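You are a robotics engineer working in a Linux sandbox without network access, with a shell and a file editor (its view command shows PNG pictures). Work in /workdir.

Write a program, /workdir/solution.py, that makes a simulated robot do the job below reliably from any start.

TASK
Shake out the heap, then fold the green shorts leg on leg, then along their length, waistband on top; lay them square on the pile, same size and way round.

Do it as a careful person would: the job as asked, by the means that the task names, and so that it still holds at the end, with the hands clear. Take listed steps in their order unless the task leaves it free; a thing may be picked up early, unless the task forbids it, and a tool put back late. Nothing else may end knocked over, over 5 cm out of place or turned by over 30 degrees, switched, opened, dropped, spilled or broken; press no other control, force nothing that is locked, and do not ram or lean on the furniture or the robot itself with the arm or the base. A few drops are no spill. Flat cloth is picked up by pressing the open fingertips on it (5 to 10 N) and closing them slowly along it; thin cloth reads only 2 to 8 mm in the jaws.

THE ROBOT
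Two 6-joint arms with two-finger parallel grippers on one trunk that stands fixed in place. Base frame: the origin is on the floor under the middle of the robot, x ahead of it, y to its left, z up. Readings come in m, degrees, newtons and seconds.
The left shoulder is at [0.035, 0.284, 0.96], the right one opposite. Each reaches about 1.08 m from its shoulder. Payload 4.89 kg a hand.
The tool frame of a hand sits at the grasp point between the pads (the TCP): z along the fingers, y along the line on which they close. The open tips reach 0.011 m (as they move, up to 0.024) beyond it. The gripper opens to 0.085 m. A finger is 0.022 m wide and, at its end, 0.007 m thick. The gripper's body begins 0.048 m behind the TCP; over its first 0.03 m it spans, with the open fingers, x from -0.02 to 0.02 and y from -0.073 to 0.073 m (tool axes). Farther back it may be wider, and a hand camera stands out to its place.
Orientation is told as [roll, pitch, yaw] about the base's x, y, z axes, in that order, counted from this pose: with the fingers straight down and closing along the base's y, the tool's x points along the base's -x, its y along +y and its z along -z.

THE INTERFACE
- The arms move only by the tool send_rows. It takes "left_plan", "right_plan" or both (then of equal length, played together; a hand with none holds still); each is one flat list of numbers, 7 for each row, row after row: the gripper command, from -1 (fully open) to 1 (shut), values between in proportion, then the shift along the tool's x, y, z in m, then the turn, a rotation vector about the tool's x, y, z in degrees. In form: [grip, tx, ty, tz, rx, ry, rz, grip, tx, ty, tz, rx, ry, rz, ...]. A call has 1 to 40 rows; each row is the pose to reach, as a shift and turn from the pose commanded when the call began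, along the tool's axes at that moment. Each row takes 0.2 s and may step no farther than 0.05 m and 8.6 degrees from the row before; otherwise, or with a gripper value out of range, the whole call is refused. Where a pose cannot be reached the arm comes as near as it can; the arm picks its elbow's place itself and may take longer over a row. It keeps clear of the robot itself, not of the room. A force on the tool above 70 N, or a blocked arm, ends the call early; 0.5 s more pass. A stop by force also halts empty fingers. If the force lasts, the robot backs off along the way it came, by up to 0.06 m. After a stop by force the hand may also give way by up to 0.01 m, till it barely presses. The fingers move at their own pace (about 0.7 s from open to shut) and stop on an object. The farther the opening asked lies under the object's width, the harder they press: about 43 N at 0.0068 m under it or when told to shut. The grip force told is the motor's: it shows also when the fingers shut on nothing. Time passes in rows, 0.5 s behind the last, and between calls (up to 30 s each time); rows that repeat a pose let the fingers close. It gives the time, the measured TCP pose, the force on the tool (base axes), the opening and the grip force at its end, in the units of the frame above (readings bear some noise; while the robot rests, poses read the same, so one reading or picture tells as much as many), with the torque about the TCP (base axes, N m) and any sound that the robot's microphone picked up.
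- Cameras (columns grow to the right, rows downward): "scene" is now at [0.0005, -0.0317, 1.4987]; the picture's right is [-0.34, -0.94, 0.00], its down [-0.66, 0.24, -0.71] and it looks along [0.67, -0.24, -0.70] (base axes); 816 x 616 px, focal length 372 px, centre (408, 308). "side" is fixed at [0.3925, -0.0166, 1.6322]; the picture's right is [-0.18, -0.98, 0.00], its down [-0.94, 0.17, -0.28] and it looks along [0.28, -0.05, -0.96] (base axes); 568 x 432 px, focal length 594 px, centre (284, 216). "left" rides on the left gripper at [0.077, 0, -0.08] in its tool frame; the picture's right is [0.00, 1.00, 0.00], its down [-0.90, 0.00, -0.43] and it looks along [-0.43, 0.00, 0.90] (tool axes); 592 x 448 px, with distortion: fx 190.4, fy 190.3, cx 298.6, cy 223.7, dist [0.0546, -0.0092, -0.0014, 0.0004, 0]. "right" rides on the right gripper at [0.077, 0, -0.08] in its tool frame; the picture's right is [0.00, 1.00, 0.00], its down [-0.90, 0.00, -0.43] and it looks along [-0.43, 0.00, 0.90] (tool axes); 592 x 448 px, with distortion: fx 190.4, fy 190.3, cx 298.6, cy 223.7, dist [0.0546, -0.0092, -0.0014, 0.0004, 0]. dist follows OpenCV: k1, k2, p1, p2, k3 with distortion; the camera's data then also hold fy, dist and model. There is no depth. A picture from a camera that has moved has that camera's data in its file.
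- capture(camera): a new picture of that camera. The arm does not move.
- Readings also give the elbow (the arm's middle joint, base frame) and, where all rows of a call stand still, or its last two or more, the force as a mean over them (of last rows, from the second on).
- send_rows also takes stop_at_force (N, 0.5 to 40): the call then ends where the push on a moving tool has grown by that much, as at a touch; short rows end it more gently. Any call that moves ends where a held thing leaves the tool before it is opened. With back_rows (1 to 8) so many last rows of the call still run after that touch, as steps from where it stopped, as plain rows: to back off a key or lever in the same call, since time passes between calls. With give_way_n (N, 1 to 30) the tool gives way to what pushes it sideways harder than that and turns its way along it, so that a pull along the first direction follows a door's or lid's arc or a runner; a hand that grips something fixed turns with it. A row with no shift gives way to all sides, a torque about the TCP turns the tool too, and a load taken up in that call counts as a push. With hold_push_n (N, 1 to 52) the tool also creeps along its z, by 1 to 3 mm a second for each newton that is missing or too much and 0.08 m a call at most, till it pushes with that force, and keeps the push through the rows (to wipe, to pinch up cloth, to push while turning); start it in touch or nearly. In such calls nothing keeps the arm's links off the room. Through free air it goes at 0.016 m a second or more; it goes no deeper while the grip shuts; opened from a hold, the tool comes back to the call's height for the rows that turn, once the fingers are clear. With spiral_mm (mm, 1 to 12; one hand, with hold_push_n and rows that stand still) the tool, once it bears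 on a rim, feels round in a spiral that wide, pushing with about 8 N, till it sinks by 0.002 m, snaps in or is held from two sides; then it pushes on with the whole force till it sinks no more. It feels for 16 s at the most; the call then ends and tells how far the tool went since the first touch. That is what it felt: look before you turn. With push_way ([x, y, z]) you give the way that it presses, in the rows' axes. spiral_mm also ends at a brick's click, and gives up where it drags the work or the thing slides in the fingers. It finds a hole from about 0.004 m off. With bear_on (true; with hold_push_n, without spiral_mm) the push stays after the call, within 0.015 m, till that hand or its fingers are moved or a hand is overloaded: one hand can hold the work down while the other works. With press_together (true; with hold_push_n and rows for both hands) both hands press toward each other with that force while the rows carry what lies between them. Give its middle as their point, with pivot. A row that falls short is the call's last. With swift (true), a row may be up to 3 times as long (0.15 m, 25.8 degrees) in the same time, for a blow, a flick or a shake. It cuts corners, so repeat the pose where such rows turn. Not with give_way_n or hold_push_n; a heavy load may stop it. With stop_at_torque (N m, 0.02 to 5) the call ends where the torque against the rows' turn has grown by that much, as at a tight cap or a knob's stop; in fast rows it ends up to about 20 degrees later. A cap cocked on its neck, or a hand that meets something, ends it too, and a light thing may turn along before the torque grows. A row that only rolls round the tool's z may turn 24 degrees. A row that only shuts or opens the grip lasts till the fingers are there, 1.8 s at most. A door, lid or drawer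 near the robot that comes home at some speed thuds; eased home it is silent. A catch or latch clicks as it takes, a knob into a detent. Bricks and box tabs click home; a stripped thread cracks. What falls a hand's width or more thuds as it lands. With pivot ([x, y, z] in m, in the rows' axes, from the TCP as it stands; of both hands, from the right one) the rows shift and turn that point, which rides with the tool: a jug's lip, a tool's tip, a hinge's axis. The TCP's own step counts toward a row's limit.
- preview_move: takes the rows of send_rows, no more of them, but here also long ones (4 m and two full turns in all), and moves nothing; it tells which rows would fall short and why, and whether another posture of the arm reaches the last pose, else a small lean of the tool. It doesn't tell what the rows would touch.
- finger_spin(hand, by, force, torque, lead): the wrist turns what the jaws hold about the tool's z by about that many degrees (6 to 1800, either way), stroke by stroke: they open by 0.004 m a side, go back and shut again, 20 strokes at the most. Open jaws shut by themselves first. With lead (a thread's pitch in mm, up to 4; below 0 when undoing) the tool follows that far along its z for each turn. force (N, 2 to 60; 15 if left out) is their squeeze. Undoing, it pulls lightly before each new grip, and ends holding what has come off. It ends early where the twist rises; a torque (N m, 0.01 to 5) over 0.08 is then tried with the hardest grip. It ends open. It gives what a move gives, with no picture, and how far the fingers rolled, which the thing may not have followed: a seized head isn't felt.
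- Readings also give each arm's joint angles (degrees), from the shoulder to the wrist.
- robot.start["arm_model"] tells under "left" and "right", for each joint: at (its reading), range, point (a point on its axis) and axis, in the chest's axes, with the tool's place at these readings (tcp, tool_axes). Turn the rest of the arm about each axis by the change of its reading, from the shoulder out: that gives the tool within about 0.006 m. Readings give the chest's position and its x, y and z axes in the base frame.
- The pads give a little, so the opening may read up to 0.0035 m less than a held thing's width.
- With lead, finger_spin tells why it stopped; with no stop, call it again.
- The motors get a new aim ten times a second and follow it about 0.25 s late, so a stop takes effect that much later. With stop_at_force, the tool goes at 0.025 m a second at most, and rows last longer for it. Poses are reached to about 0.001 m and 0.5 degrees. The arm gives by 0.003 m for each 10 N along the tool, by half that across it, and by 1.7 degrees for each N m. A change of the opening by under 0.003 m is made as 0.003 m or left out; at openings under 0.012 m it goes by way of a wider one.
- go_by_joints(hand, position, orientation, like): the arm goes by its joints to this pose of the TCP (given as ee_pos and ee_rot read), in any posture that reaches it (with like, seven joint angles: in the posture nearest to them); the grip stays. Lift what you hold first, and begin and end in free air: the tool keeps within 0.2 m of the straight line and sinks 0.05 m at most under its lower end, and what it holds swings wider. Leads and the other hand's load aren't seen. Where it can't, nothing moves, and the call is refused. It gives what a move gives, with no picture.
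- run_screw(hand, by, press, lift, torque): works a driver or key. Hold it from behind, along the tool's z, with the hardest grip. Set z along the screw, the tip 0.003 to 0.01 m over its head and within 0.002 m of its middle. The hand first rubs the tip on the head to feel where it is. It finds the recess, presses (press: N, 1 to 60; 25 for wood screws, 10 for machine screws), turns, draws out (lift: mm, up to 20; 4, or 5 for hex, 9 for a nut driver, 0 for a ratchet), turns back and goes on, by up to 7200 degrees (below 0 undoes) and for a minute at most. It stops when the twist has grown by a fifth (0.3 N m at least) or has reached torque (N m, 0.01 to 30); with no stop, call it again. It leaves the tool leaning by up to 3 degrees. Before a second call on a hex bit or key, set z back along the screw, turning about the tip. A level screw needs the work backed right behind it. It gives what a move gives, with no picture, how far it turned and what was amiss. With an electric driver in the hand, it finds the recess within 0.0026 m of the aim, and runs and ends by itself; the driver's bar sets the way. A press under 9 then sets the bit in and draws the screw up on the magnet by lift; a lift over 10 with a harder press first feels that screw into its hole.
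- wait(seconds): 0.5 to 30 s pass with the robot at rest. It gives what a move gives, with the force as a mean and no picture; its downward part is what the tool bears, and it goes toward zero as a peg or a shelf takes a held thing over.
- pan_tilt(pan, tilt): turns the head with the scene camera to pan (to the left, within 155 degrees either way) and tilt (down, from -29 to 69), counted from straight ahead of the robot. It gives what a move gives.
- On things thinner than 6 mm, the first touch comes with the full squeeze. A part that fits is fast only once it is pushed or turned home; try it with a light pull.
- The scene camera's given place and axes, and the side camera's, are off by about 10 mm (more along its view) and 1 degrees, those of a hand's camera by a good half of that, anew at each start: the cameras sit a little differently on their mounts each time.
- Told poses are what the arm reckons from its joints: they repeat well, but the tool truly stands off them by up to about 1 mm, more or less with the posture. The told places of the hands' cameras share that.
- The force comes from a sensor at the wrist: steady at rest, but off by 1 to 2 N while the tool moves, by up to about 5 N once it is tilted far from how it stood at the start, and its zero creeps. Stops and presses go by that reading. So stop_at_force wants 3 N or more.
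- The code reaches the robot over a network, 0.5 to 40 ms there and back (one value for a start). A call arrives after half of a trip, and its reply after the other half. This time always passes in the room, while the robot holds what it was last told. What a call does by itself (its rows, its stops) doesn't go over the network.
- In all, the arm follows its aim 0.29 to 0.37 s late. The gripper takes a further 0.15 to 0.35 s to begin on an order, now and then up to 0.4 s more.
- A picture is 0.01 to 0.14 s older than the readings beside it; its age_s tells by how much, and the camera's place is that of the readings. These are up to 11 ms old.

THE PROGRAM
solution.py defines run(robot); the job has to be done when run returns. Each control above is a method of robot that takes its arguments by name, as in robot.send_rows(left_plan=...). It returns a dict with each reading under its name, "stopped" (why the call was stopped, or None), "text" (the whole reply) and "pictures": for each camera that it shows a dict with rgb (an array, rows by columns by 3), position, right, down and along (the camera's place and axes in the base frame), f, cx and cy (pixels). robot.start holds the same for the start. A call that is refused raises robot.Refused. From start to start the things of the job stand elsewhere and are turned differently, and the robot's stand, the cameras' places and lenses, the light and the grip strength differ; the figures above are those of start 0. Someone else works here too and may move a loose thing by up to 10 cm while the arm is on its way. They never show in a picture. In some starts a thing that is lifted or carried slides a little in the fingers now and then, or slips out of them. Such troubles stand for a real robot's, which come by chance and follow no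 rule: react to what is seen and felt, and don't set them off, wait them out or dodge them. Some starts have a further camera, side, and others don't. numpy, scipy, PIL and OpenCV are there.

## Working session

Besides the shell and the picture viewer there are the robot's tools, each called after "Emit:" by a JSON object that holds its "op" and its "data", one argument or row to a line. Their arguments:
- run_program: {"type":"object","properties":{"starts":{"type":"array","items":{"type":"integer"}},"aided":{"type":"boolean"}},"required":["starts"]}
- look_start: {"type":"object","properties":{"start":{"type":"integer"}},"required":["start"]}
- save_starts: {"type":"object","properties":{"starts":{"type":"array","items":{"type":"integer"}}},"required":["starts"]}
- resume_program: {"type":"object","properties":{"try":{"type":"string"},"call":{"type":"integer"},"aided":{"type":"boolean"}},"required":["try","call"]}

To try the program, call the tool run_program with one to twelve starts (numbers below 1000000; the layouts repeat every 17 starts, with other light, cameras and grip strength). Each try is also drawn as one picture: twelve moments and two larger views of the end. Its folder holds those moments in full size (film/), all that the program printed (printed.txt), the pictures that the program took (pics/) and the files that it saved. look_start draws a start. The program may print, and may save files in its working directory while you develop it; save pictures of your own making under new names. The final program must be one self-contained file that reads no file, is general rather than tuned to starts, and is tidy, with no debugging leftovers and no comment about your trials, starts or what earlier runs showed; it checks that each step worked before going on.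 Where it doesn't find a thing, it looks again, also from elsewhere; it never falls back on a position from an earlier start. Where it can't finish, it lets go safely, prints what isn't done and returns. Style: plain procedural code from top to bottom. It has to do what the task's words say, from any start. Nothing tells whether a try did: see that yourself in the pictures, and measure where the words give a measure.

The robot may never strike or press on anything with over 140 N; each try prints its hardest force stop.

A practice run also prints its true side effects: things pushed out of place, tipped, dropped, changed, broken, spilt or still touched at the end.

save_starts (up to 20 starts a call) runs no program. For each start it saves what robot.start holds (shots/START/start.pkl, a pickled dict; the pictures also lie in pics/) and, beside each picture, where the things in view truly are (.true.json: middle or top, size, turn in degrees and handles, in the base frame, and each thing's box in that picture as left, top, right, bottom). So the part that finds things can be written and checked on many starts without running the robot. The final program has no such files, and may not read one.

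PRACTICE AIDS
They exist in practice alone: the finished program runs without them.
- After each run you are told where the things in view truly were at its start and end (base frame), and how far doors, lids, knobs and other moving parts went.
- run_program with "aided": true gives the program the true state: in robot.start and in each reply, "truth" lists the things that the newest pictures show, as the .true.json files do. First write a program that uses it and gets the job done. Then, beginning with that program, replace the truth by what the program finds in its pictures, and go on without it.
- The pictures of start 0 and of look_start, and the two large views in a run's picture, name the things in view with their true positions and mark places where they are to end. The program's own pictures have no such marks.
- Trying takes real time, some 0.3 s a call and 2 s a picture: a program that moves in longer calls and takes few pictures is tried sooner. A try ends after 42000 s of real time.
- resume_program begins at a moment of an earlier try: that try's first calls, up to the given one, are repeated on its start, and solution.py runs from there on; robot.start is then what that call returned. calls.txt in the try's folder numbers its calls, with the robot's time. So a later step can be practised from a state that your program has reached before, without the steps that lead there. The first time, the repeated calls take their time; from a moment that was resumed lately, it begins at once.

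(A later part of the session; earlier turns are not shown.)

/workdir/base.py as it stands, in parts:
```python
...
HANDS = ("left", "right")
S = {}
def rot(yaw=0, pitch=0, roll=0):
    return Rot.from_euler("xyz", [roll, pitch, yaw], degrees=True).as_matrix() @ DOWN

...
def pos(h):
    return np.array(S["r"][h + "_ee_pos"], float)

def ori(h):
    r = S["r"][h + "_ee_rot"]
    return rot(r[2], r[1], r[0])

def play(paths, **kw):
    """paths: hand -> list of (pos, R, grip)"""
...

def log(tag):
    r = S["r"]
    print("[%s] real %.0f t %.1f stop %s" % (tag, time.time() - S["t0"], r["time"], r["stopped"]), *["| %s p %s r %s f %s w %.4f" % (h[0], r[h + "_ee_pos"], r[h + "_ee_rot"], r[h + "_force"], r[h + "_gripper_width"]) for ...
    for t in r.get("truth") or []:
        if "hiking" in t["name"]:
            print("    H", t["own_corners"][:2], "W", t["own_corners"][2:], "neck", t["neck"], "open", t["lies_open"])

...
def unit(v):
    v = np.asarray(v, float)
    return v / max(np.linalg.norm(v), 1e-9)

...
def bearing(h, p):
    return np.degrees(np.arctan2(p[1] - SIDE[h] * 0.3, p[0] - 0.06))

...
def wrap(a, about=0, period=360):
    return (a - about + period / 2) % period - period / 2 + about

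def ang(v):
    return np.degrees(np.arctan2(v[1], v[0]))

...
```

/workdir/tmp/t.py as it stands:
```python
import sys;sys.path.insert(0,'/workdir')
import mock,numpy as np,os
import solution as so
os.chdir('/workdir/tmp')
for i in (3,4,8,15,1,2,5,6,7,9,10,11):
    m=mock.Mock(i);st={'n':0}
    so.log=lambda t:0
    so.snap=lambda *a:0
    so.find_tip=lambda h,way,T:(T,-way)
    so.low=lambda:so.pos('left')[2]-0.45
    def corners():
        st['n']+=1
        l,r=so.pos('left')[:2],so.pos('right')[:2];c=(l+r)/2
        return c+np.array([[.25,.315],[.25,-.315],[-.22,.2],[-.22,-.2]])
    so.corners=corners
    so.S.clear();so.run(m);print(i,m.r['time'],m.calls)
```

```bash
cd /workdir; python3 - <<'E'
s=open('base.py').read()
i=s.index('def go(');j=s.index('def log(')
s=s[:i]+'''def split(h, p, R):
    """Lean (a rotation vector) and yaw of a tool, the yaw counted so that the wrist never rolls past its stop."""
    c = np.cross([0, 0, -1.0], R[:, 2])
    lean = unit(c) * np.arctan2(np.linalg.norm(c), -R[2, 2])
    flat = Rot.from_rotvec(-lean).as_matrix() @ R
    return np.r_[lean, np.radians(wrap(ang(flat[:, 1]) - 90, bearing(h, p)))]

def join(q):
    return Rot.from_rotvec(q[:3]).as_matrix() @ rot(np.degrees(q[3]))

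def go(*ways, step=0.047, turn=8.0, **kw):
    """ways: dicts hand -> (pos, R, grip) with None = keep"""
    hands = [h for h in HANDS if any(h in w for w in ways)]
    cur = {h: np.r_[pos(h), split(h, pos(h), ori(h)), S["grip"][h]] for h in hands}
    paths = {h: [] for h in hands}
    for w in ways:
        nxt = {}
        n = w.get("n", 1)
        for h in hands:
            p, R, g = (list(w.get(h, ())) + [None] * 3)[:3]
            q = nxt[h] = cur[h].copy()
            if p is not None:
                q[:3] = p
            if R is not None:
                q[3:7] = split(h, q[:3], R)
            if g is not None:
                q[7] = g
            turns = Rot.from_matrix([join(cur[h][3:7] + f * (q - cur[h])[3:7]) for f in np.linspace(0, 1, 9)])
            a = 8 * np.degrees((turns[:-1].inv() * turns[1:]).magnitude().max())
            n = max(n, int(np.ceil(np.linalg.norm((q - cur[h])[:3]) / w.get("step", step) - 1e-6)), int(np.ceil(a / turn)))
        for h in hands:
            for q in np.linspace(cur[h], nxt[h], n + 1)[1:]:
                paths[h].append((q[:3], join(q[3:7]), np.clip(q[7], -1, 1)))
        cur = nxt
    return play(paths, **kw)

'''+s[j:]
open('base.py','w').write(s)
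E
cat base.py e3.py > solution.py; python3 tmp/t.py | grep -v length
```

```text
variant aN1
3 82.09999999999997 31
variant bF4
4 86.29999999999997 31
variant cN4
8 88.29999999999998 31
variant aF1
15 81.89999999999998 31
variant bN4
1 86.09999999999997 31
variant cF1
2 86.29999999999998 31
variant aN4
5 84.29999999999997 31
variant bF1
6 84.49999999999999 31
variant cN1
7 85.69999999999999 31
variant aF4
9 84.69999999999997 31
variant bN1
!! wrist right [  0.66  89.81 168.72] [ 0.17 -0.46  0.87]
!! wrist right [  0.64  90.05 167.05] [ 0.2  -0.46  0.9 ]
10 84.69999999999996 31
variant cF4
11 88.09999999999998 31
```

Emit:
{"op": "run_program", "data": {
  "starts": [3,4,8,15,1,2,5,6,7,9,0,11],
  "aided": true
}}

```text
start 3: the program ran to its end; ended at 109 s after 59 calls; force stops 3, the hardest at 83 N; side effects: shorts pile was pushed out of place; picture: runs/006_start3/film.png
truly, at the start (base frame, m): green hiking shorts middle [0.692, -0.054, 0.773], its own corners (two of the hem, then the upper outer ends) [[0.652, -0.026, 0.741], [0.611, -0.136, 0.741], [0.705, -0.192, 0.745], [0.788, -0.066, 0.743]], the middle of its top edge [0.681, -0.133, 0.741], 19% lying open; folded green shorts middle [0.663, 0.394, 0.773], turned -78.0 degrees; folded green shorts middle [0.657, 0.399, 0.757], turned -80.0 degrees; pile board middle [0.665, 0.4, 0.744], turned -79.0 degrees
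truly, at the end (base frame, m): green hiking shorts middle [0.764, -0.135, 0.76], its own corners (two of the hem, then the upper outer ends) [[0.889, -0.066, 0.742], [1.042, -0.095, 0.743], [0.794, -0.062, 0.764], [0.496, -0.106, 0.773]], the middle of its top edge [0.681, -0.068, 0.745], 38% lying open; folded green shorts middle [0.651, 0.271, 0.773], turned -60.0 degrees; folded green shorts middle [0.629, 0.286, 0.753], turned -63.0 degrees; pile board middle [0.665, 0.4, 0.744], turned -79.0 degrees
 0.0] w 0.0000 ['stops so far: 3, the hardest at 83 N']
    H [[0.889, -0.066, 0.742], [1.044, -0.087, 0.743]] W [[0.794, -0.062, 0.764], [0.496, -0.106, 0.773]] neck [0.682, -0.068, 0.745] open 0.38
[seam hold] real 2186 t 89.1 stop None | l p [0.82, 0.2288, 1.4319] r [-45.3, -0.3, 90.0] f [1.2, 0.2, 0.0] w 0.0000 | r p [0.8358, -0.1592, 1.4237] r [-48.9, -3.9, 92.1] f [-1.7, 2.2, 0.4] w 0.0000 ['stops so far: 3, the hardest at 83 N']
    H [[0.889, -0.066, 0.742], [1.044, -0.087, 0.743]] W [[0.794, -0.062, 0.764], [0.496, -0.106, 0.773]] neck [0.682, -0.068, 0.745] open 0.38
[shaken] real 2191 t 90.5 stop None | l p [0.8201, 0.228, 1.4323] r [-45.3, -0.4, 90.0] f [0.9, -0.3, -0.1] w 0.0000 | r p [0.8353, -0.1592, 1.4235] r [-49.0, -4.0, 92.1] f [-1.6, 2.0, 1.0] w 0.0000 ['stops so far: 3, the hardest at 83 N']
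    H [[0.889, -0.066, 0.742], [1.044, -0.087, 0.743]] W [[0.794, -0.062, 0.764], [0.496, -0.106, 0.773]] neck [0.682, -0.068, 0.745] open 0.38
[laid] real 2209 t 96.7 stop None | l p [0.3921, 0.2643, 0.8192] r [-24.1, 2.6, 89.3] f [0.8, -0.2, 0.0] w 0.0000 | r p [0.3834, -0.1898, 0.8116] r [-23.1, -8.0, 91.7] f [-0.5, 0.8, 0.5] w 0.0000 ['stops so far: 3, the hardest at 83 N']
    H [[0.889, -0.066, 0.742], [1.044, -0.087, 0.743]] W [[0.794, -0.062, 0.764], [0.496, -0.106, 0.773]] neck [0.682, -0.068, 0.745] open 0.38
[folded] real 2229 t 101.0 stop None | l p [0.9122, 0.2596, 0.7817] r [-20.2, 1.2, 89.7] f [1.1, 0.5, 0.0] w 0.0000 | r p [0.9124, -0.1891, 0.7801] r [-19.9, -2.5, 90.6] f [-0.9, 0.1, 1.0] w 0.0000 ['stops so far: 3, the hardest at 83 N']
    H [[0.889, -0.066, 0.742], [1.044, -0.087, 0.742]] W [[0.794, -0.062, 0.764], [0.496, -0.107, 0.773]] neck [0.682, -0.068, 0.745] open 0.38
[released] real 2262 t 103.1 stop None | l p [0.9123, 0.2597, 0.861] r [-20.2, 1.2, 89.7] f [0.9, -0.2, 0.2] w 0.0495 | r p [0.9124, -0.1892, 0.8603] r [-19.9, -2.4, 90.6] f [-0.4, 0.0, -0.8] w 0.0503 ['stops so far: 3, the hardest at 83 N']
    H [[0.889, -0.066, 0.742], [1.042, -0.095, 0.743]] W [[0.794, -0.062, 0.764], [0.496, -0.107, 0.773]] neck [0.681, -0.068, 0.745] open 0.38
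[look folded] real 2276 t 108.5 stop None | l p [0.762, 0.2057, 1.1313] r [0.0, 5.2, -90.1] f [0.3, 0.5, 0.6] w 0.0846 | r p [0.7622, -0.135, 1.1306] r [0.0, 4.9, 89.9] f [-0.3, 0.6, 0.0] w 0.0835 ['stops so far: 3, the hardest at 83 N']
    H [[0.889, -0.066, 0.742], [1.042, -0.095, 0.743]] W [[0.794, -0.062, 0.764], [0.496, -0.106, 0.773]] neck [0.681, -0.068, 0.745] open 0.38

start 4: the program ran to its end; ended at 117 s after 59 calls; force stops 0; side effects: none; picture: runs/006_start4/film.png
truly, at the start (base frame, m): green hiking shorts middle [0.499, -0.086, 0.773], its own corners (two of the hem, then the upper outer ends) [[0.451, -0.086, 0.741], [0.48, -0.2, 0.741], [0.589, -0.192, 0.745], [0.585, -0.041, 0.743]], the middle of its top edge [0.536, -0.157, 0.741], 19% lying open
truly, at the end (base frame, m): green hiking shorts middle [0.608, 0.073, 0.75], its own corners (two of the hem, then the upper outer ends) [[0.732, 0.0, 0.741], [0.715, -0.231, 0.745], [0.746, 0.248, 0.765], [0.488, 0.315, 0.757]], the middle of its top edge [0.601, 0.276, 0.741], 53% lying open
54, -0.275, 0.749]] W [[0.303, -0.223, 0.741], [0.341, 0.05, 0.779]] neck [0.36, -0.093, 0.743] open 0.83
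[pinched] real 2444 t 94.3 stop None | l p [0.3312, -0.2047, 0.7668] r [0.4, -0.3, -6.8] f [-0.6, 0.5, 6.4] w 0.0053 | r p [0.7315, -0.2528, 0.7665] r [0.1, -0.2, -6.6] f [0.6, 1.3, 5.7] w 0.0029 []
    H [[0.737, 0.254, 0.744], [0.756, -0.266, 0.743]] W [[0.309, -0.212, 0.742], [0.336, 0.044, 0.78]] neck [0.357, -0.105, 0.743] open 0.83
[seam hold] real 2552 t 98.9 stop None | l p [0.6411, 0.2306, 1.4147] r [19.5, -2.5, -90.4] f [-0.1, -2.3, -1.4] w 0.0048 | r p [0.6398, -0.2201, 1.4162] r [19.7, 2.8, -89.7] f [0.3, 1.8, -0.8] w 0.0029 []
    H [[0.777, -0.006, 0.844], [0.647, -0.232, 1.376]] W [[0.642, 0.252, 1.387], [0.68, 0.325, 1.079]] neck [0.665, 0.276, 1.263] open 0.17
[shaken] real 2579 t 100.4 stop None | l p [0.6407, 0.2308, 1.4148] r [19.5, -2.6, -90.3] f [-0.1, -3.0, -2.1] w 0.0048 | r p [0.6402, -0.2195, 1.4164] r [19.7, 2.8, -89.6] f [-0.2, 2.0, -1.0] w 0.0029 []
    H [[0.742, 0.011, 0.834], [0.647, -0.231, 1.376]] W [[0.642, 0.253, 1.388], [0.685, 0.32, 1.078]] neck [0.679, 0.268, 1.262] open 0.14
[laid] real 2665 t 105.2 stop None | l p [0.2894, 0.2301, 0.9132] r [20.5, -9.5, -91.9] f [0.6, -2.7, -0.7] w 0.0048 | r p [0.2857, -0.2238, 0.9111] r [19.8, 10.2, -88.0] f [0.5, 1.3, 0.1] w 0.0029 []
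    H [[0.729, 0.001, 0.742], [0.293, -0.232, 0.869]] W [[0.292, 0.249, 0.883], [0.451, 0.292, 0.757]] neck [0.313, 0.194, 0.76] open 0.53
[folded] real 2732 t 109.1 stop None | l p [0.719, 0.2294, 0.779] r [19.6, -2.2, -90.4] f [-1.6, -2.3, 0.2] w 0.0048 | r p [0.7198, -0.2218, 0.7801] r [19.8, 2.6, -89.5] f [-0.5, 1.2, 0.4] w 0.0029 []
    H [[0.732, 0.0, 0.742], [0.714, -0.234, 0.75]] W [[0.72, 0.252, 0.752], [0.488, 0.316, 0.757]] neck [0.602, 0.275, 0.741] open 0.48
[released] real 2758 t 111.6 stop None | l p [0.7189, 0.2293, 0.8594] r [19.8, -2.3, -90.4] f [-0.7, -1.3, 0.0] w 0.0504 | r p [0.719, -0.2217, 0.8602] r [19.9, 2.6, -89.6] f [0.2, -0.1, -0.3] w 0.0504 []
    H [[0.732, 0.0, 0.741], [0.715, -0.231, 0.745]] W [[0.746, 0.248, 0.765], [0.488, 0.315, 0.757]] neck [0.601, 0.276, 0.741] open 0.53
[look folded] real 2768 t 116.9 stop None | l p [0.5691, 0.1731, 1.1294] r [0.1, 5.2, -90.0] f [-1.1, -0.5, -0.7] w 0.0833 | r p [0.5696, -0.1649, 1.1298] r [0.1, 5.0, 89.9] f [0.3, -0.1, -0.9] w 0.0835 []
    H [[0.732, 0.0, 0.741], [0.715, -0.231, 0.745]] W [[0.746, 0.248, 0.765], [0.488, 0.315, 0.757]] neck [0.601, 0.276, 0.741] open 0.53

start 8: the program ran to its end; ended at 124 s after 59 calls; force stops 2, the hardest at 81 N; side effects: none; picture: runs/006_start8/film.png
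truly, at the start (base frame, m): green hiking shorts middle [0.709, -0.038, 0.773], its own corners (two of the hem, then the upper outer ends) [[0.662, -0.031, 0.741], [0.673, -0.148, 0.741], [0.783, -0.156, 0.745], [0.801, -0.006, 0.743]], the middle of its top edge [0.735, -0.114, 0.741], 18% lying open; folded green shorts middle [0.674, 0.489, 0.773], turned -80.0 degrees; folded green shorts middle [0.669, 0.493, 0.757], turned -82.0 degrees; pile board middle [0.677, 0.495, 0.744], turned -81.0 degrees
truly, at the end (base frame, m): green hiking shorts middle [0.835, 0.26, 0.762], its own corners (two of the hem, then the upper outer ends) [[0.902, 0.275, 0.784], [0.904, 0.351, 0.741], [1.007, 0.285, 0.752], [0.868, 0.346, 0.759]], the middle of its top edge [0.937, 0.18, 0.75], 24% lying open
, -85.3] f [-1.9, -1.1, 7.0] w 0.0000 ['stops so far: 2, the hardest at 81 N']
    H [[0.725, 0.209, 0.741], [0.736, 0.185, 0.742]] W [[0.498, -0.124, 0.755], [0.759, 0.003, 0.741]] neck [0.592, -0.106, 0.743] open 0.37
[seam hold] real 2660 t 105.0 stop None | l p [0.8466, 0.2787, 1.4162] r [-45.3, 1.3, 89.5] f [-1.2, 1.4, -2.5] w 0.0021 | r p [0.8516, -0.1734, 1.4151] r [-49.3, -7.1, 93.2] f [-1.7, 2.1, -1.1] w 0.0000 ['stops so far: 2, the hardest at 81 N']
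    H [[0.844, 0.263, 1.376], [0.819, 0.291, 0.753]] W [[0.866, 0.379, 0.801], [0.774, 0.314, 0.951]] neck [0.925, 0.359, 0.872] open 0.1
[shaken] real 2677 t 106.4 stop None | l p [0.8462, 0.2785, 1.4166] r [-45.3, 1.2, 89.4] f [-0.9, 1.1, -2.5] w 0.0021 | r p [0.8517, -0.173, 1.415] r [-49.4, -7.2, 93.2] f [-2.1, 1.2, -0.8] w 0.0000 ['stops so far: 2, the hardest at 81 N']
    H [[0.853, 0.275, 1.384], [0.824, 0.362, 0.756]] W [[0.914, 0.296, 0.783], [0.912, 0.367, 0.952]] neck [0.896, 0.224, 0.861] open 0.11
[laid] real 2767 t 112.4 stop None | l p [0.3987, 0.2755, 0.8122] r [-24.1, 1.7, 89.9] f [0.4, 0.4, -0.5] w 0.0021 | r p [0.3695, -0.1766, 0.7796] r [-23.2, -9.0, 91.8] f [-0.9, 1.9, -0.4] w 0.0000 ['stops so far: 2, the hardest at 81 N']
    H [[0.418, 0.245, 0.764], [0.912, 0.351, 0.741]] W [[1.006, 0.29, 0.758], [0.864, 0.348, 0.761]] neck [0.935, 0.185, 0.753] open 0.36
[folded] real 2829 t 116.6 stop None | l p [0.9288, 0.2754, 0.7834] r [-20.0, 0.4, 89.9] f [-1.2, 0.5, 1.0] w 0.0021 | r p [0.9289, -0.1707, 0.7823] r [-19.8, -3.1, 90.7] f [-1.5, 1.1, -0.2] w 0.0000 ['stops so far: 2, the hardest at 81 N']
    H [[0.917, 0.272, 0.765], [0.912, 0.351, 0.741]] W [[1.014, 0.282, 0.753], [0.879, 0.346, 0.759]] neck [0.944, 0.178, 0.75] open 0.24
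[released] real 2862 t 118.6 stop None | l p [0.9285, 0.2753, 0.8625] r [-20.1, 0.5, 89.9] f [-1.0, 0.8, 0.1] w 0.0497 | r p [0.9288, -0.1707, 0.8619] r [-19.9, -2.9, 90.7] f [-1.2, 1.2, -0.4] w 0.0497 ['stops so far: 2, the hardest at 81 N']
    H [[0.902, 0.275, 0.785], [0.904, 0.351, 0.741]] W [[1.007, 0.285, 0.752], [0.868, 0.346, 0.759]] neck [0.937, 0.18, 0.75] open 0.24
[look folded] real 2877 t 123.8 stop None | l p [0.7784, 0.2232, 1.1296] r [0.2, 5.0, -90.2] f [-0.3, -0.1, -0.2] w 0.0851 | r p [0.7787, -0.1175, 1.1289] r [-0.3, 5.1, 89.8] f [0.1, -1.0, -0.9] w 0.0851 ['stops so far: 2, the hardest at 81 N']
    H [[0.902, 0.275, 0.784], [0.904, 0.351, 0.741]] W [[1.007, 0.285, 0.752], [0.868, 0.346, 0.759]] neck [0.937, 0.18, 0.75] open 0.24

start 15: the program ran to its end; ended at 102 s after 59 calls; force stops 3, the hardest at 102 N; side effects: none; picture: runs/006_start15/film.png
truly, at the start (base frame, m): green hiking shorts middle [0.523, 0.044, 0.773], its own corners (two of the hem, then the upper outer ends) [[0.475, 0.044, 0.741], [0.503, -0.07, 0.741], [0.613, -0.063, 0.745], [0.609, 0.088, 0.743]], the middle of its top edge [0.559, -0.028, 0.741], 19% lying open; folded green shorts middle [0.542, 0.548, 0.773], turned -65.0 degrees; folded green shorts middle [0.525, 0.561, 0.757], turned -67.0 degrees; pile board middle [0.544, 0.554, 0.744], turned -66.0 degrees
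truly, at the end (base frame, m): green hiking shorts middle [0.506, 0.284, 0.769], its own corners (two of the hem, then the upper outer ends) [[0.545, 0.22, 0.741], [0.511, 0.368, 0.755], [0.648, 0.319, 0.783], [0.583, 0.352, 0.741]], the middle of its top edge [0.642, 0.225, 0.751], 23% lying open; folded green shorts middle [0.545, 0.563, 0.773], turned -66.0 degrees
8] r [2.0, -1.2, 45.3] f [8.0, -17.2, 3.0] w 0.0000 ['stops so far: 3, the hardest at 102 N']
    H [[0.545, 0.22, 0.741], [0.511, 0.368, 0.755]] W [[0.648, 0.319, 0.783], [0.583, 0.352, 0.741]] neck [0.642, 0.225, 0.751] open 0.23
[seam hold] real 1763 t 81.8 stop None | l p [0.6768, 0.333, 1.4247] r [18.7, 4.2, -87.9] f [-0.2, -0.4, 0.2] w 0.0000 | r p [0.6574, -0.0579, 1.4313] r [29.4, 6.6, -86.0] f [1.3, -0.4, 0.7] w 0.0000 ['stops so far: 3, the hardest at 102 N']
    H [[0.545, 0.22, 0.741], [0.511, 0.368, 0.755]] W [[0.648, 0.319, 0.783], [0.583, 0.352, 0.741]] neck [0.642, 0.225, 0.751] open 0.23
[shaken] real 1768 t 83.3 stop None | l p [0.6768, 0.3331, 1.4241] r [18.7, 4.2, -87.9] f [-0.6, -0.5, 0.0] w 0.0000 | r p [0.6577, -0.058, 1.4313] r [29.4, 6.6, -86.0] f [1.3, -0.9, 0.0] w 0.0000 ['stops so far: 3, the hardest at 102 N']
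    H [[0.545, 0.22, 0.741], [0.511, 0.368, 0.755]] W [[0.648, 0.319, 0.783], [0.583, 0.352, 0.741]] neck [0.642, 0.225, 0.751] open 0.23
[laid] real 1785 t 88.8 stop None | l p [0.3197, 0.3582, 0.9232] r [21.4, 6.9, -88.6] f [0.3, -0.3, 0.1] w 0.0000 | r p [0.3069, -0.0896, 0.9079] r [15.3, 16.3, -87.8] f [2.0, 0.0, -0.3] w 0.0000 ['stops so far: 3, the hardest at 102 N']
    H [[0.545, 0.22, 0.741], [0.511, 0.368, 0.755]] W [[0.648, 0.319, 0.783], [0.583, 0.352, 0.741]] neck [0.642, 0.225, 0.751] open 0.23
[folded] real 1799 t 93.5 stop None | l p [0.7422, 0.3592, 0.779] r [19.8, 2.1, -89.6] f [-0.3, -0.2, 0.1] w 0.0000 | r p [0.7414, -0.0902, 0.7792] r [18.8, 6.2, -88.8] f [0.8, -0.5, 0.9] w 0.0000 ['stops so far: 3, the hardest at 102 N']
    H [[0.545, 0.22, 0.741], [0.511, 0.368, 0.755]] W [[0.648, 0.319, 0.783], [0.583, 0.352, 0.741]] neck [0.642, 0.225, 0.751] open 0.23
[released] real 1805 t 96.4 stop None | l p [0.7431, 0.3596, 0.8589] r [19.8, 1.9, -89.6] f [-0.2, -0.3, 0.4] w 0.0500 | r p [0.7418, -0.0902, 0.8584] r [18.8, 5.9, -89.2] f [0.7, -0.4, 0.1] w 0.0496 ['stops so far: 3, the hardest at 102 N']
    H [[0.545, 0.22, 0.741], [0.511, 0.368, 0.755]] W [[0.648, 0.319, 0.783], [0.583, 0.352, 0.741]] neck [0.642, 0.225, 0.751] open 0.23
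[look folded] real 1817 t 101.6 stop None | l p [0.5921, 0.3052, 1.13] r [0.0, 5.1, -90.0] f [0.0, 0.1, 0.1] w 0.0840 | r p [0.5913, -0.0365, 1.1296] r [0.0, 5.1, 90.2] f [-0.2, 0.2, -0.5] w 0.0836 ['stops so far: 3, the hardest at 102 N']
    H [[0.545, 0.22, 0.741], [0.511, 0.368, 0.755]] W [[0.648, 0.319, 0.783], [0.583, 0.352, 0.741]] neck [0.642, 0.225, 0.751] open 0.23

start 1: the program ran to its end; ended at 100 s after 59 calls; force stops 4, the hardest at 104 N; side effects: pressed on the robot itself with the arm or base; picture: runs/006_start1/film.png
truly, at the start (base frame, m): green hiking shorts middle [0.767, 0.003, 0.773], its own corners (two of the hem, then the upper outer ends) [[0.72, 0.015, 0.741], [0.721, -0.102, 0.741], [0.829, -0.121, 0.745], [0.861, 0.027, 0.743]], the middle of its top edge [0.785, -0.074, 0.741], 19% lying open; folded green shorts middle [0.671, 0.523, 0.773], turned -104.0 degrees; folded green shorts middle [0.671, 0.534, 0.757], turned -107.0 degrees; pile board middle [0.676, 0.528, 0.744], turned -105.0 degrees
truly, at the end (base frame, m): green hiking shorts middle [0.662, 0.263, 0.762], its own corners (two of the hem, then the upper outer ends) [[0.708, 0.272, 0.741], [0.705, 0.225, 0.784], [0.773, 0.215, 0.777], [0.847, 0.308, 0.747]], the middle of its top edge [0.718, 0.165, 0.741], 24% lying open
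-2.2, 0.8] f [-0.7, -0.1, 0.0] w 0.0000 | r p [0.7959, 0.2188, 0.8827] r [-9.0, -24.6, 30.8] f [1.4, 1.5, 0.6] w 0.0000 ['stops so far: 3, the hardest at 94 N']
    H [[0.708, 0.272, 0.741], [0.705, 0.225, 0.784]] W [[0.773, 0.215, 0.777], [0.847, 0.308, 0.747]] neck [0.718, 0.165, 0.741] open 0.24
[laid] real 2157 t 87.5 stop stopped in row 4 (left hand): the force on the tool passed its limit at 104 N (the readings are from after the stop) (hand on the other arm); the commanded pose is now the measured one | l p [0.7569, 0.2976, 0.9329] r [3.8, -12.9, 5.4] f [-1.7, -1.0, -3.8] w 0.0000 | r p [0.8258, 0.1877, 0.9376] r [-15.2, -27.6, 24.9] f [1.4, 3.9, 0.6] w 0.0000 ['the left wrist leant on something, up to 262 N', 'hardest press of base, trunk or arm so far: 252 N', 'stops so far: 4, the hardest at 104 N', 'stopped in row 4 (left hand): the force on the tool passed its limit at 104 N (the readings are from after the stop) (hand on the other arm); the commanded pose is now the measured one']
    H [[0.708, 0.272, 0.741], [0.705, 0.225, 0.784]] W [[0.773, 0.215, 0.777], [0.847, 0.308, 0.747]] neck [0.718, 0.165, 0.741] open 0.24
[folded] real 2175 t 93.0 stop None | l p [0.9128, 0.2741, 0.7719] r [-17.6, 4.1, 91.4] f [1.0, 0.2, -1.0] w 0.0000 | r p [0.9818, -0.0991, 0.7863] r [-21.5, -4.5, 100.9] f [1.1, 1.1, 0.0] w 0.0000 ['the left wrist leant on something, up to 32 N', 'hardest press of base, trunk or arm so far: 252 N', 'stops so far: 4, the hardest at 104 N']
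    H [[0.708, 0.272, 0.741], [0.705, 0.225, 0.784]] W [[0.773, 0.215, 0.777], [0.847, 0.308, 0.747]] neck [0.718, 0.165, 0.741] open 0.24
[released] real 2181 t 95.1 stop None | l p [0.9122, 0.2738, 0.8519] r [-17.7, 4.1, 91.4] f [0.5, -0.6, -0.9] w 0.0495 | r p [0.9817, -0.0994, 0.865] r [-21.5, -4.5, 100.9] f [1.2, 0.6, -0.1] w 0.0505 ['hardest press of base, trunk or arm so far: 252 N', 'stops so far: 4, the hardest at 104 N']
    H [[0.708, 0.272, 0.741], [0.705, 0.225, 0.784]] W [[0.773, 0.215, 0.777], [0.847, 0.308, 0.747]] neck [0.718, 0.165, 0.741] open 0.24
[look folded] real 2192 t 100.4 stop None | l p [0.7791, 0.2622, 1.1292] r [0.0, 5.3, -90.1] f [-0.2, -0.4, 0.1] w 0.0851 | r p [0.7804, -0.0752, 1.1298] r [-0.1, 5.0, 89.6] f [-0.1, 0.1, 0.1] w 0.0832 ['hardest press of base, trunk or arm so far: 252 N', 'stops so far: 4, the hardest at 104 N']
    H [[0.708, 0.272, 0.741], [0.705, 0.225, 0.784]] W [[0.773, 0.215, 0.777], [0.847, 0.308, 0.747]] neck [0.718, 0.165, 0.741] open 0.24

start 2: the program ran to its end; ended at 97 s after 59 calls; force stops 4, the hardest at 75 N; side effects: none; picture: runs/006_start2/film.png
truly, at the start (base frame, m): green hiking shorts middle [0.792, -0.047, 0.773], its own corners (two of the hem, then the upper outer ends) [[0.751, -0.021, 0.741], [0.713, -0.132, 0.741], [0.809, -0.185, 0.745], [0.888, -0.057, 0.743]], the middle of its top edge [0.783, -0.127, 0.741], 19% lying open; folded green shorts middle [0.751, 0.352, 0.773], turned -97.0 degrees; folded green shorts middle [0.744, 0.359, 0.757], turned -99.0 degrees; pile board middle [0.755, 0.357, 0.744], turned -98.0 degrees
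truly, at the end (base frame, m): green hiking shorts middle [0.835, -0.164, 0.759], its own corners (two of the hem, then the upper outer ends) [[0.553, -0.19, 0.756], [1.0, -0.165, 0.75], [0.804, -0.201, 0.77], [0.7, -0.137, 0.742]], the middle of its top edge [0.771, -0.276, 0.755], 31% lying open; folded green shorts middle [0.751, 0.352, 0.773], turned -97.0 degrees; folded green shorts middle [0.745, 0.359, 0.757], turned -99.0 degrees; pile board middle [0.755, 0.357, 0.744], turned -98.0 degrees
 stop) (hand on the other arm); the commanded pose is now the measured one | l p [0.7041, -0.1245, 0.9203] r [2.5, -17.6, -16.8] f [0.3, -1.3, -0.9] w 0.0000 | r p [0.6384, -0.2221, 0.9083] r [1.0, -6.2, -12.5] f [-0.6, 2.1, -0.1] w 0.0000 ['stops so far: 4, the hardest at 75 N', 'stopped in row 5 (left hand): the force on the tool passed its limit at 70 N (the readings are from after the stop) (hand on the other arm); the commanded pose is now the measured one']
    H [[0.544, -0.19, 0.756], [0.999, -0.165, 0.75]] W [[0.803, -0.2, 0.773], [0.698, -0.137, 0.741]] neck [0.77, -0.276, 0.755] open 0.31
[shaken] real 1653 t 77.0 stop None | l p [0.7037, -0.1231, 0.9206] r [3.1, -18.9, -17.8] f [0.3, -1.0, -1.3] w 0.0000 | r p [0.6352, -0.2207, 0.9048] r [1.7, -4.9, -12.9] f [-0.9, 0.3, -0.7] w 0.0000 ['stops so far: 4, the hardest at 75 N']
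    H [[0.544, -0.19, 0.756], [0.999, -0.165, 0.75]] W [[0.803, -0.2, 0.773], [0.698, -0.137, 0.741]] neck [0.77, -0.276, 0.755] open 0.31
[laid] real 1677 t 84.9 stop None | l p [0.3965, 0.2677, 0.8067] r [24.5, -2.4, -90.6] f [0.0, -0.9, -1.4] w 0.0000 | r p [0.3696, -0.1819, 0.781] r [23.2, 8.3, -88.7] f [-0.2, 1.0, 1.1] w 0.0000 ['stops so far: 4, the hardest at 75 N']
    H [[0.544, -0.19, 0.756], [0.999, -0.165, 0.75]] W [[0.803, -0.2, 0.773], [0.698, -0.137, 0.741]] neck [0.77, -0.276, 0.755] open 0.31
[folded] real 1705 t 89.4 stop None | l p [0.9304, 0.2692, 0.7805] r [20.1, -0.8, -90.2] f [0.0, -0.5, -0.6] w 0.0000 | r p [0.9302, -0.1795, 0.782] r [20.2, 2.8, -89.4] f [-0.8, 0.3, 0.6] w 0.0000 ['stops so far: 4, the hardest at 75 N']
    H [[0.548, -0.191, 0.756], [0.999, -0.165, 0.75]] W [[0.803, -0.2, 0.77], [0.698, -0.137, 0.741]] neck [0.77, -0.276, 0.755] open 0.31
[released] real 1750 t 91.5 stop None | l p [0.9301, 0.2684, 0.8601] r [20.2, -0.8, -90.2] f [-0.6, -1.0, -1.2] w 0.0501 | r p [0.9307, -0.1794, 0.8607] r [20.2, 2.8, -89.3] f [0.3, 0.3, 0.0] w 0.0504 ['stops so far: 4, the hardest at 75 N']
    H [[0.553, -0.19, 0.756], [1.0, -0.165, 0.75]] W [[0.804, -0.201, 0.77], [0.7, -0.137, 0.742]] neck [0.771, -0.276, 0.755] open 0.31
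[look folded] real 1771 t 96.9 stop None | l p [0.7805, 0.2122, 1.1311] r [-0.2, 5.1, -90.1] f [0.3, -0.7, 0.1] w 0.0852 | r p [0.7807, -0.1271, 1.1309] r [0.2, 5.0, 90.1] f [-0.3, 0.3, -0.7] w 0.0852 ['stops so far: 4, the hardest at 75 N']
    H [[0.553, -0.19, 0.756], [1.0, -0.165, 0.75]] W [[0.804, -0.201, 0.77], [0.7, -0.137, 0.742]] neck [0.771, -0.276, 0.755] open 0.31

start 5: the program ran to its end; ended at 95 s after 59 calls; force stops 3, the hardest at 84 N; side effects: none; picture: runs/006_start5/film.png
truly, at the start (base frame, m): green hiking shorts middle [0.671, -0.013, 0.773], its own corners (two of the hem, then the upper outer ends) [[0.623, -0.005, 0.741], [0.632, -0.122, 0.741], [0.741, -0.133, 0.745], [0.763, 0.016, 0.743]], the middle of its top edge [0.694, -0.089, 0.741], 19% lying open; folded green shorts middle [0.648, 0.513, 0.773], turned -87.0 degrees; folded green shorts middle [0.64, 0.512, 0.757], turned -89.0 degrees; pile board middle [0.651, 0.518, 0.744], turned -88.0 degrees
truly, at the end (base frame, m): green hiking shorts middle [0.681, -0.032, 0.765], its own corners (two of the hem, then the upper outer ends) [[0.623, -0.005, 0.741], [0.66, -0.139, 0.741], [0.761, -0.138, 0.742], [0.765, 0.017, 0.743]], the middle of its top edge [0.709, -0.093, 0.741], 20% lying open
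stop) (hand on the other arm); the commanded pose is now the measured one | l p [0.6702, 0.0593, 0.9256] r [2.8, -7.4, -7.4] f [0.5, -0.9, 0.7] w 0.0000 | r p [0.7079, -0.0303, 0.9222] r [-1.2, 1.2, 21.6] f [0.6, -0.2, 0.8] w 0.0000 ['stops so far: 3, the hardest at 84 N', 'stopped in row 4 (left hand): the force on the tool passed its limit at 84 N (the readings are from after the stop) (hand on the other arm); the commanded pose is now the measured one']
    H [[0.623, -0.005, 0.741], [0.66, -0.139, 0.741]] W [[0.761, -0.138, 0.742], [0.765, 0.017, 0.743]] neck [0.709, -0.093, 0.741] open 0.2
[shaken] real 1013 t 75.9 stop None | l p [0.6692, 0.0592, 0.9251] r [1.6, -5.9, -6.1] f [0.9, -0.3, 0.2] w 0.0000 | r p [0.7077, -0.0295, 0.9218] r [-1.8, -0.6, 23.3] f [-0.5, -0.4, 0.0] w 0.0000 ['stops so far: 3, the hardest at 84 N']
    H [[0.623, -0.005, 0.741], [0.66, -0.139, 0.741]] W [[0.761, -0.138, 0.742], [0.765, 0.017, 0.743]] neck [0.709, -0.093, 0.741] open 0.2
[laid] real 1040 t 83.3 stop None | l p [0.3933, 0.3025, 0.8454] r [-23.8, -0.3, 89.8] f [0.9, -0.2, -0.1] w 0.0000 | r p [0.3614, -0.1485, 0.8127] r [-21.7, -11.1, 92.0] f [0.9, -0.1, 0.7] w 0.0000 ['stops so far: 3, the hardest at 84 N']
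    H [[0.623, -0.005, 0.741], [0.66, -0.139, 0.741]] W [[0.761, -0.138, 0.742], [0.765, 0.017, 0.743]] neck [0.709, -0.093, 0.741] open 0.2
[folded] real 1054 t 87.6 stop None | l p [0.8914, 0.3036, 0.7798] r [-20.0, 0.0, 90.1] f [0.2, -0.5, -1.2] w 0.0000 | r p [0.8915, -0.1463, 0.7801] r [-19.7, -3.8, 91.1] f [0.3, 0.9, 0.2] w 0.0000 ['stops so far: 3, the hardest at 84 N']
    H [[0.623, -0.005, 0.741], [0.66, -0.139, 0.741]] W [[0.761, -0.138, 0.742], [0.765, 0.017, 0.743]] neck [0.709, -0.093, 0.741] open 0.2
[released] real 1059 t 89.4 stop None | l p [0.8907, 0.3034, 0.8603] r [-20.1, 0.0, 90.1] f [0.0, 0.4, -1.4] w 0.0496 | r p [0.8912, -0.1461, 0.86] r [-19.7, -3.8, 91.1] f [0.4, 0.2, 0.1] w 0.0496 ['stops so far: 3, the hardest at 84 N']
    H [[0.623, -0.005, 0.741], [0.66, -0.139, 0.741]] W [[0.761, -0.138, 0.742], [0.765, 0.017, 0.743]] neck [0.709, -0.093, 0.741] open 0.2
[look folded] real 1072 t 94.7 stop None | l p [0.741, 0.2463, 1.13] r [0.1, 5.1, -89.7] f [1.0, -0.9, 0.3] w 0.0852 | r p [0.741, -0.0911, 1.1301] r [-0.4, 5.0, 89.5] f [-0.7, 0.1, -0.7] w 0.0852 ['stops so far: 3, the hardest at 84 N']
    H [[0.623, -0.005, 0.741], [0.66, -0.139, 0.741]] W [[0.761, -0.138, 0.742], [0.765, 0.017, 0.743]] neck [0.709, -0.093, 0.741] open 0.2

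start 6: the program ran to its end; ended at 100 s after 59 calls; force stops 2, the hardest at 81 N; side effects: none; picture: runs/006_start6/film.png
truly, at the start (base frame, m): green hiking shorts middle [0.702, 0.03, 0.773], its own corners (two of the hem, then the upper outer ends) [[0.656, 0.047, 0.741], [0.645, -0.07, 0.741], [0.751, -0.1, 0.745], [0.798, 0.044, 0.743]], the middle of its top edge [0.712, -0.049, 0.741], 19% lying open
truly, at the end (base frame, m): green hiking shorts middle [0.621, 0.281, 0.761], its own corners (two of the hem, then the upper outer ends) [[0.652, 0.284, 0.741], [0.818, 0.196, 0.742], [0.706, 0.238, 0.749], [0.702, 0.367, 0.755]], the middle of its top edge [0.686, 0.296, 0.753], 25% lying open
5] r [-16.0, -18.1, 18.8] f [0.1, -0.2, 1.2] w 0.0000 ['stops so far: 2, the hardest at 81 N']
    H [[0.652, 0.284, 0.741], [0.818, 0.196, 0.742]] W [[0.706, 0.238, 0.749], [0.702, 0.367, 0.755]] neck [0.686, 0.296, 0.753] open 0.25
[seam hold] real 2083 t 81.3 stop None | l p [0.8418, 0.3446, 1.4197] r [44.8, 2.2, -89.1] f [-0.8, 1.6, 0.5] w 0.0000 | r p [0.8419, -0.1029, 1.4207] r [54.3, 11.3, -84.0] f [1.3, 0.3, 2.0] w 0.0000 ['stops so far: 2, the hardest at 81 N']
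    H [[0.652, 0.284, 0.741], [0.818, 0.196, 0.742]] W [[0.706, 0.238, 0.749], [0.702, 0.367, 0.755]] neck [0.686, 0.296, 0.753] open 0.25
[shaken] real 2088 t 82.8 stop None | l p [0.8415, 0.3449, 1.4195] r [44.8, 2.2, -89.1] f [-0.9, 1.3, 0.4] w 0.0000 | r p [0.8415, -0.1029, 1.4207] r [54.3, 11.2, -84.0] f [1.0, 0.0, 2.1] w 0.0000 ['stops so far: 2, the hardest at 81 N']
    H [[0.652, 0.284, 0.741], [0.818, 0.196, 0.742]] W [[0.706, 0.238, 0.749], [0.702, 0.367, 0.755]] neck [0.686, 0.296, 0.753] open 0.25
[laid] real 2105 t 88.4 stop None | l p [0.4144, 0.3464, 0.8315] r [24.1, 3.4, -89.6] f [0.0, 1.0, 0.7] w 0.0000 | r p [0.3922, -0.1053, 0.813] r [21.1, 12.6, -87.6] f [-0.5, -0.1, 1.6] w 0.0000 ['stops so far: 2, the hardest at 81 N']
    H [[0.652, 0.284, 0.741], [0.818, 0.196, 0.742]] W [[0.706, 0.238, 0.749], [0.702, 0.367, 0.755]] neck [0.686, 0.296, 0.753] open 0.25
[folded] real 2118 t 92.6 stop None | l p [0.9221, 0.347, 0.7796] r [20.1, 1.2, -89.7] f [-0.3, 1.0, 0.3] w 0.0000 | r p [0.9224, -0.1062, 0.7791] r [19.2, 4.2, -89.2] f [-0.1, 0.3, 0.3] w 0.0000 ['stops so far: 2, the hardest at 81 N']
    H [[0.652, 0.284, 0.741], [0.818, 0.196, 0.742]] W [[0.706, 0.238, 0.749], [0.702, 0.367, 0.755]] neck [0.686, 0.296, 0.753] open 0.25
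[released] real 2124 t 94.6 stop None | l p [0.9224, 0.3473, 0.8592] r [20.1, 1.2, -89.7] f [0.2, 1.3, -0.5] w 0.0503 | r p [0.9222, -0.1059, 0.859] r [19.2, 4.2, -89.2] f [0.0, 0.2, 0.2] w 0.0496 ['stops so far: 2, the hardest at 81 N']
    H [[0.652, 0.284, 0.741], [0.818, 0.196, 0.742]] W [[0.706, 0.238, 0.749], [0.702, 0.367, 0.755]] neck [0.686, 0.296, 0.753] open 0.25
[look folded] real 2137 t 99.9 stop None | l p [0.7726, 0.2914, 1.1309] r [-0.2, 4.7, -90.1] f [0.2, 0.0, -0.5] w 0.0852 | r p [0.7706, -0.0497, 1.13] r [-0.3, 4.9, 89.7] f [-0.4, -0.3, -0.7] w 0.0852 ['stops so far: 2, the hardest at 81 N']
    H [[0.652, 0.284, 0.741], [0.818, 0.196, 0.742]] W [[0.706, 0.238, 0.749], [0.702, 0.367, 0.755]] neck [0.686, 0.296, 0.753] open 0.25

start 7: the program ran to its end; ended at 102 s after 59 calls; force stops 3, the hardest at 81 N; side effects: shorts pile was pushed out of place; picture: runs/006_start7/film.png
truly, at the start (base frame, m): green hiking shorts middle [0.694, 0.039, 0.773], its own corners (two of the hem, then the upper outer ends) [[0.646, 0.038, 0.741], [0.679, -0.075, 0.741], [0.788, -0.062, 0.745], [0.778, 0.088, 0.743]], the middle of its top edge [0.733, -0.03, 0.741], 19% lying open; folded green shorts middle [0.672, 0.459, 0.773], turned -71.0 degrees; folded green shorts middle [0.66, 0.469, 0.757], turned -74.0 degrees; pile board middle [0.674, 0.466, 0.744], turned -72.0 degrees
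truly, at the end (base frame, m): green hiking shorts middle [0.662, 0.274, 0.796], its own corners (two of the hem, then the upper outer ends) [[0.725, 0.21, 0.764], [0.883, 0.218, 0.752], [0.741, 0.191, 0.781], [0.593, 0.39, 0.843]], the middle of its top edge [0.719, 0.285, 0.792], 28% lying open; folded green shorts middle [0.671, 0.36, 0.773], turned -65.0 degrees; folded green shorts middle [0.654, 0.373, 0.757], turned -67.0 degrees; pile board middle [0.674, 0.466, 0.744], turned -72.0 degrees
7] r [-16.8, -5.3, 35.5] f [0.4, 0.5, -0.6] w 0.0000 ['stops so far: 3, the hardest at 81 N']
    H [[0.725, 0.21, 0.764], [0.883, 0.218, 0.752]] W [[0.741, 0.191, 0.781], [0.593, 0.39, 0.843]] neck [0.719, 0.285, 0.792] open 0.28
[seam hold] real 2052 t 83.4 stop None | l p [0.8329, 0.3553, 1.4204] r [-45.0, -2.9, 91.5] f [-0.9, -2.8, 1.4] w 0.0000 | r p [0.8353, -0.0959, 1.4203] r [-53.5, -12.0, 96.3] f [-0.3, 1.8, -0.3] w 0.0000 ['stops so far: 3, the hardest at 81 N']
    H [[0.725, 0.21, 0.764], [0.883, 0.218, 0.752]] W [[0.741, 0.191, 0.781], [0.593, 0.39, 0.843]] neck [0.719, 0.285, 0.792] open 0.28
[shaken] real 2057 t 84.9 stop None | l p [0.8332, 0.3545, 1.4198] r [-45.1, -2.9, 91.5] f [-1.7, -3.3, 1.6] w 0.0000 | r p [0.8344, -0.0963, 1.4201] r [-53.9, -12.2, 96.2] f [-0.6, 1.4, -0.1] w 0.0000 ['stops so far: 3, the hardest at 81 N']
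    H [[0.725, 0.21, 0.764], [0.883, 0.218, 0.752]] W [[0.741, 0.191, 0.781], [0.593, 0.39, 0.843]] neck [0.719, 0.285, 0.792] open 0.28
[laid] real 2076 t 90.4 stop None | l p [0.41, 0.3543, 0.8401] r [-23.5, -3.8, 90.4] f [-0.1, -1.8, 0.6] w 0.0000 | r p [0.3861, -0.0975, 0.8116] r [-20.7, -12.9, 92.6] f [0.6, 0.3, 0.0] w 0.0000 ['stops so far: 3, the hardest at 81 N']
    H [[0.725, 0.21, 0.764], [0.883, 0.218, 0.752]] W [[0.741, 0.191, 0.781], [0.593, 0.39, 0.843]] neck [0.719, 0.285, 0.792] open 0.28
[folded] real 2090 t 94.5 stop None | l p [0.9149, 0.356, 0.7814] r [-20.1, -1.4, 90.5] f [-1.3, -1.9, 0.7] w 0.0000 | r p [0.9143, -0.0977, 0.7808] r [-19.3, -4.8, 90.5] f [0.5, 0.6, 0.1] w 0.0000 ['stops so far: 3, the hardest at 81 N']
    H [[0.725, 0.21, 0.764], [0.883, 0.218, 0.752]] W [[0.741, 0.191, 0.781], [0.593, 0.39, 0.843]] neck [0.719, 0.285, 0.792] open 0.28
[released] real 2096 t 96.6 stop None | l p [0.9141, 0.3564, 0.8613] r [-20.1, -1.4, 90.5] f [-1.8, -1.2, 1.0] w 0.0499 | r p [0.914, -0.0976, 0.8598] r [-19.4, -4.8, 90.5] f [0.6, 0.1, -1.0] w 0.0499 ['stops so far: 3, the hardest at 81 N']
    H [[0.725, 0.21, 0.764], [0.883, 0.218, 0.752]] W [[0.741, 0.191, 0.781], [0.593, 0.39, 0.843]] neck [0.719, 0.285, 0.792] open 0.28
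[look folded] real 2108 t 102.0 stop None | l p [0.7641, 0.3, 1.1301] r [0.0, 4.7, -90.2] f [-0.5, 0.2, 1.1] w 0.0839 | r p [0.7625, -0.0397, 1.1302] r [-0.2, 5.1, 90.0] f [0.0, -0.3, -0.1] w 0.0851 ['stops so far: 3, the hardest at 81 N']
    H [[0.725, 0.21, 0.764], [0.883, 0.218, 0.752]] W [[0.741, 0.191, 0.781], [0.593, 0.39, 0.843]] neck [0.719, 0.285, 0.792] open 0.28

start 9: the program ran to its end; ended at 95 s after 59 calls; force stops 6, the hardest at 100 N; side effects: shorts pile was pushed out of place; picture: runs/006_start9/film.png
truly, at the start (base frame, m): green hiking shorts middle [0.68, -0.016, 0.773], its own corners (two of the hem, then the upper outer ends) [[0.635, 0.001, 0.741], [0.621, -0.116, 0.741], [0.727, -0.147, 0.745], [0.776, -0.004, 0.743]], the middle of its top edge [0.689, -0.096, 0.741], 19% lying open; folded green shorts middle [0.695, 0.409, 0.773], turned -84.0 degrees; folded green shorts middle [0.689, 0.41, 0.757], turned -87.0 degrees; pile board middle [0.699, 0.414, 0.744], turned -85.0 degrees
truly, at the end (base frame, m): green hiking shorts middle [0.666, -0.144, 0.758], its own corners (two of the hem, then the upper outer ends) [[0.489, -0.19, 0.741], [0.891, -0.167, 0.759], [0.603, -0.203, 0.792], [0.622, -0.096, 0.741]], the middle of its top edge [0.585, -0.257, 0.745], 29% lying open; folded green shorts middle [0.679, 0.344, 0.773], turned -69.0 degrees; folded green shorts middle [0.665, 0.355, 0.757], turned -72.0 degrees; pile board middle [0.7, 0.429, 0.744], turned -85.0 degrees
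 the commanded pose is now the measured one | l p [0.5825, -0.0962, 0.9042] r [0.6, -0.7, -23.7] f [0.4, 0.0, -0.9] w 0.0000 | r p [0.5435, -0.1915, 0.8995] r [-1.3, -4.7, 4.8] f [0.3, -0.2, -0.2] w 0.0019 ['stops so far: 6, the hardest at 100 N', 'stopped in row 3 (right hand): the force on the tool passed its limit at 79 N (the readings are from after the stop) (hand on the other arm); the commanded pose is now the measured one']
    H [[0.489, -0.19, 0.741], [0.879, -0.168, 0.773]] W [[0.602, -0.203, 0.792], [0.622, -0.096, 0.741]] neck [0.585, -0.257, 0.745] open 0.29
[shaken] real 1923 t 74.8 stop None | l p [0.5831, -0.0967, 0.9047] r [0.5, -1.5, -24.4] f [0.3, -0.4, -0.1] w 0.0000 | r p [0.542, -0.1914, 0.8995] r [-0.9, -3.8, 4.5] f [-0.3, -0.2, 0.0] w 0.0000 ['stops so far: 6, the hardest at 100 N']
    H [[0.489, -0.19, 0.741], [0.879, -0.168, 0.773]] W [[0.602, -0.203, 0.792], [0.622, -0.096, 0.741]] neck [0.585, -0.257, 0.745] open 0.29
[laid] real 1951 t 83.3 stop None | l p [0.3961, 0.2987, 0.8404] r [24.1, 0.3, -90.0] f [-0.7, -0.7, -0.5] w 0.0000 | r p [0.3722, -0.1509, 0.8109] r [22.0, 10.7, -88.2] f [-1.0, -0.4, 0.4] w 0.0000 ['stops so far: 6, the hardest at 100 N']
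    H [[0.489, -0.19, 0.741], [0.879, -0.168, 0.773]] W [[0.602, -0.203, 0.792], [0.622, -0.096, 0.741]] neck [0.585, -0.257, 0.745] open 0.29
[folded] real 1985 t 87.6 stop None | l p [0.8996, 0.2993, 0.778] r [19.7, 0.1, -90.0] f [-0.9, -0.4, -0.3] w 0.0000 | r p [0.9001, -0.149, 0.7825] r [19.7, 3.8, -89.0] f [-0.9, -0.5, 2.5] w 0.0000 ['stops so far: 6, the hardest at 100 N']
    H [[0.489, -0.19, 0.741], [0.898, -0.166, 0.751]] W [[0.607, -0.201, 0.795], [0.622, -0.096, 0.741]] neck [0.585, -0.258, 0.745] open 0.3
[released] real 2042 t 89.5 stop None | l p [0.8992, 0.2996, 0.8593] r [19.8, 0.1, -90.0] f [-0.7, -0.7, -0.6] w 0.0500 | r p [0.8999, -0.1484, 0.8619] r [19.9, 3.8, -89.0] f [-0.5, -0.8, 0.1] w 0.0503 ['stops so far: 6, the hardest at 100 N']
    H [[0.489, -0.19, 0.741], [0.891, -0.167, 0.759]] W [[0.603, -0.203, 0.792], [0.622, -0.096, 0.741]] neck [0.585, -0.257, 0.745] open 0.29
[look folded] real 2058 t 94.8 stop None | l p [0.7488, 0.2453, 1.1298] r [0.1, 4.8, -90.0] f [0.0, -0.3, -0.4] w 0.0851 | r p [0.7504, -0.0944, 1.1293] r [0.2, 5.2, 89.8] f [0.4, -0.4, 0.0] w 0.0833 ['stops so far: 6, the hardest at 100 N']
    H [[0.489, -0.19, 0.741], [0.891, -0.167, 0.759]] W [[0.603, -0.203, 0.792], [0.622, -0.096, 0.741]] neck [0.585, -0.257, 0.745] open 0.29

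start 0: the program ran to its end; ended at 117 s after 59 calls; force stops 0; side effects: none; picture: runs/006_start0/film.png
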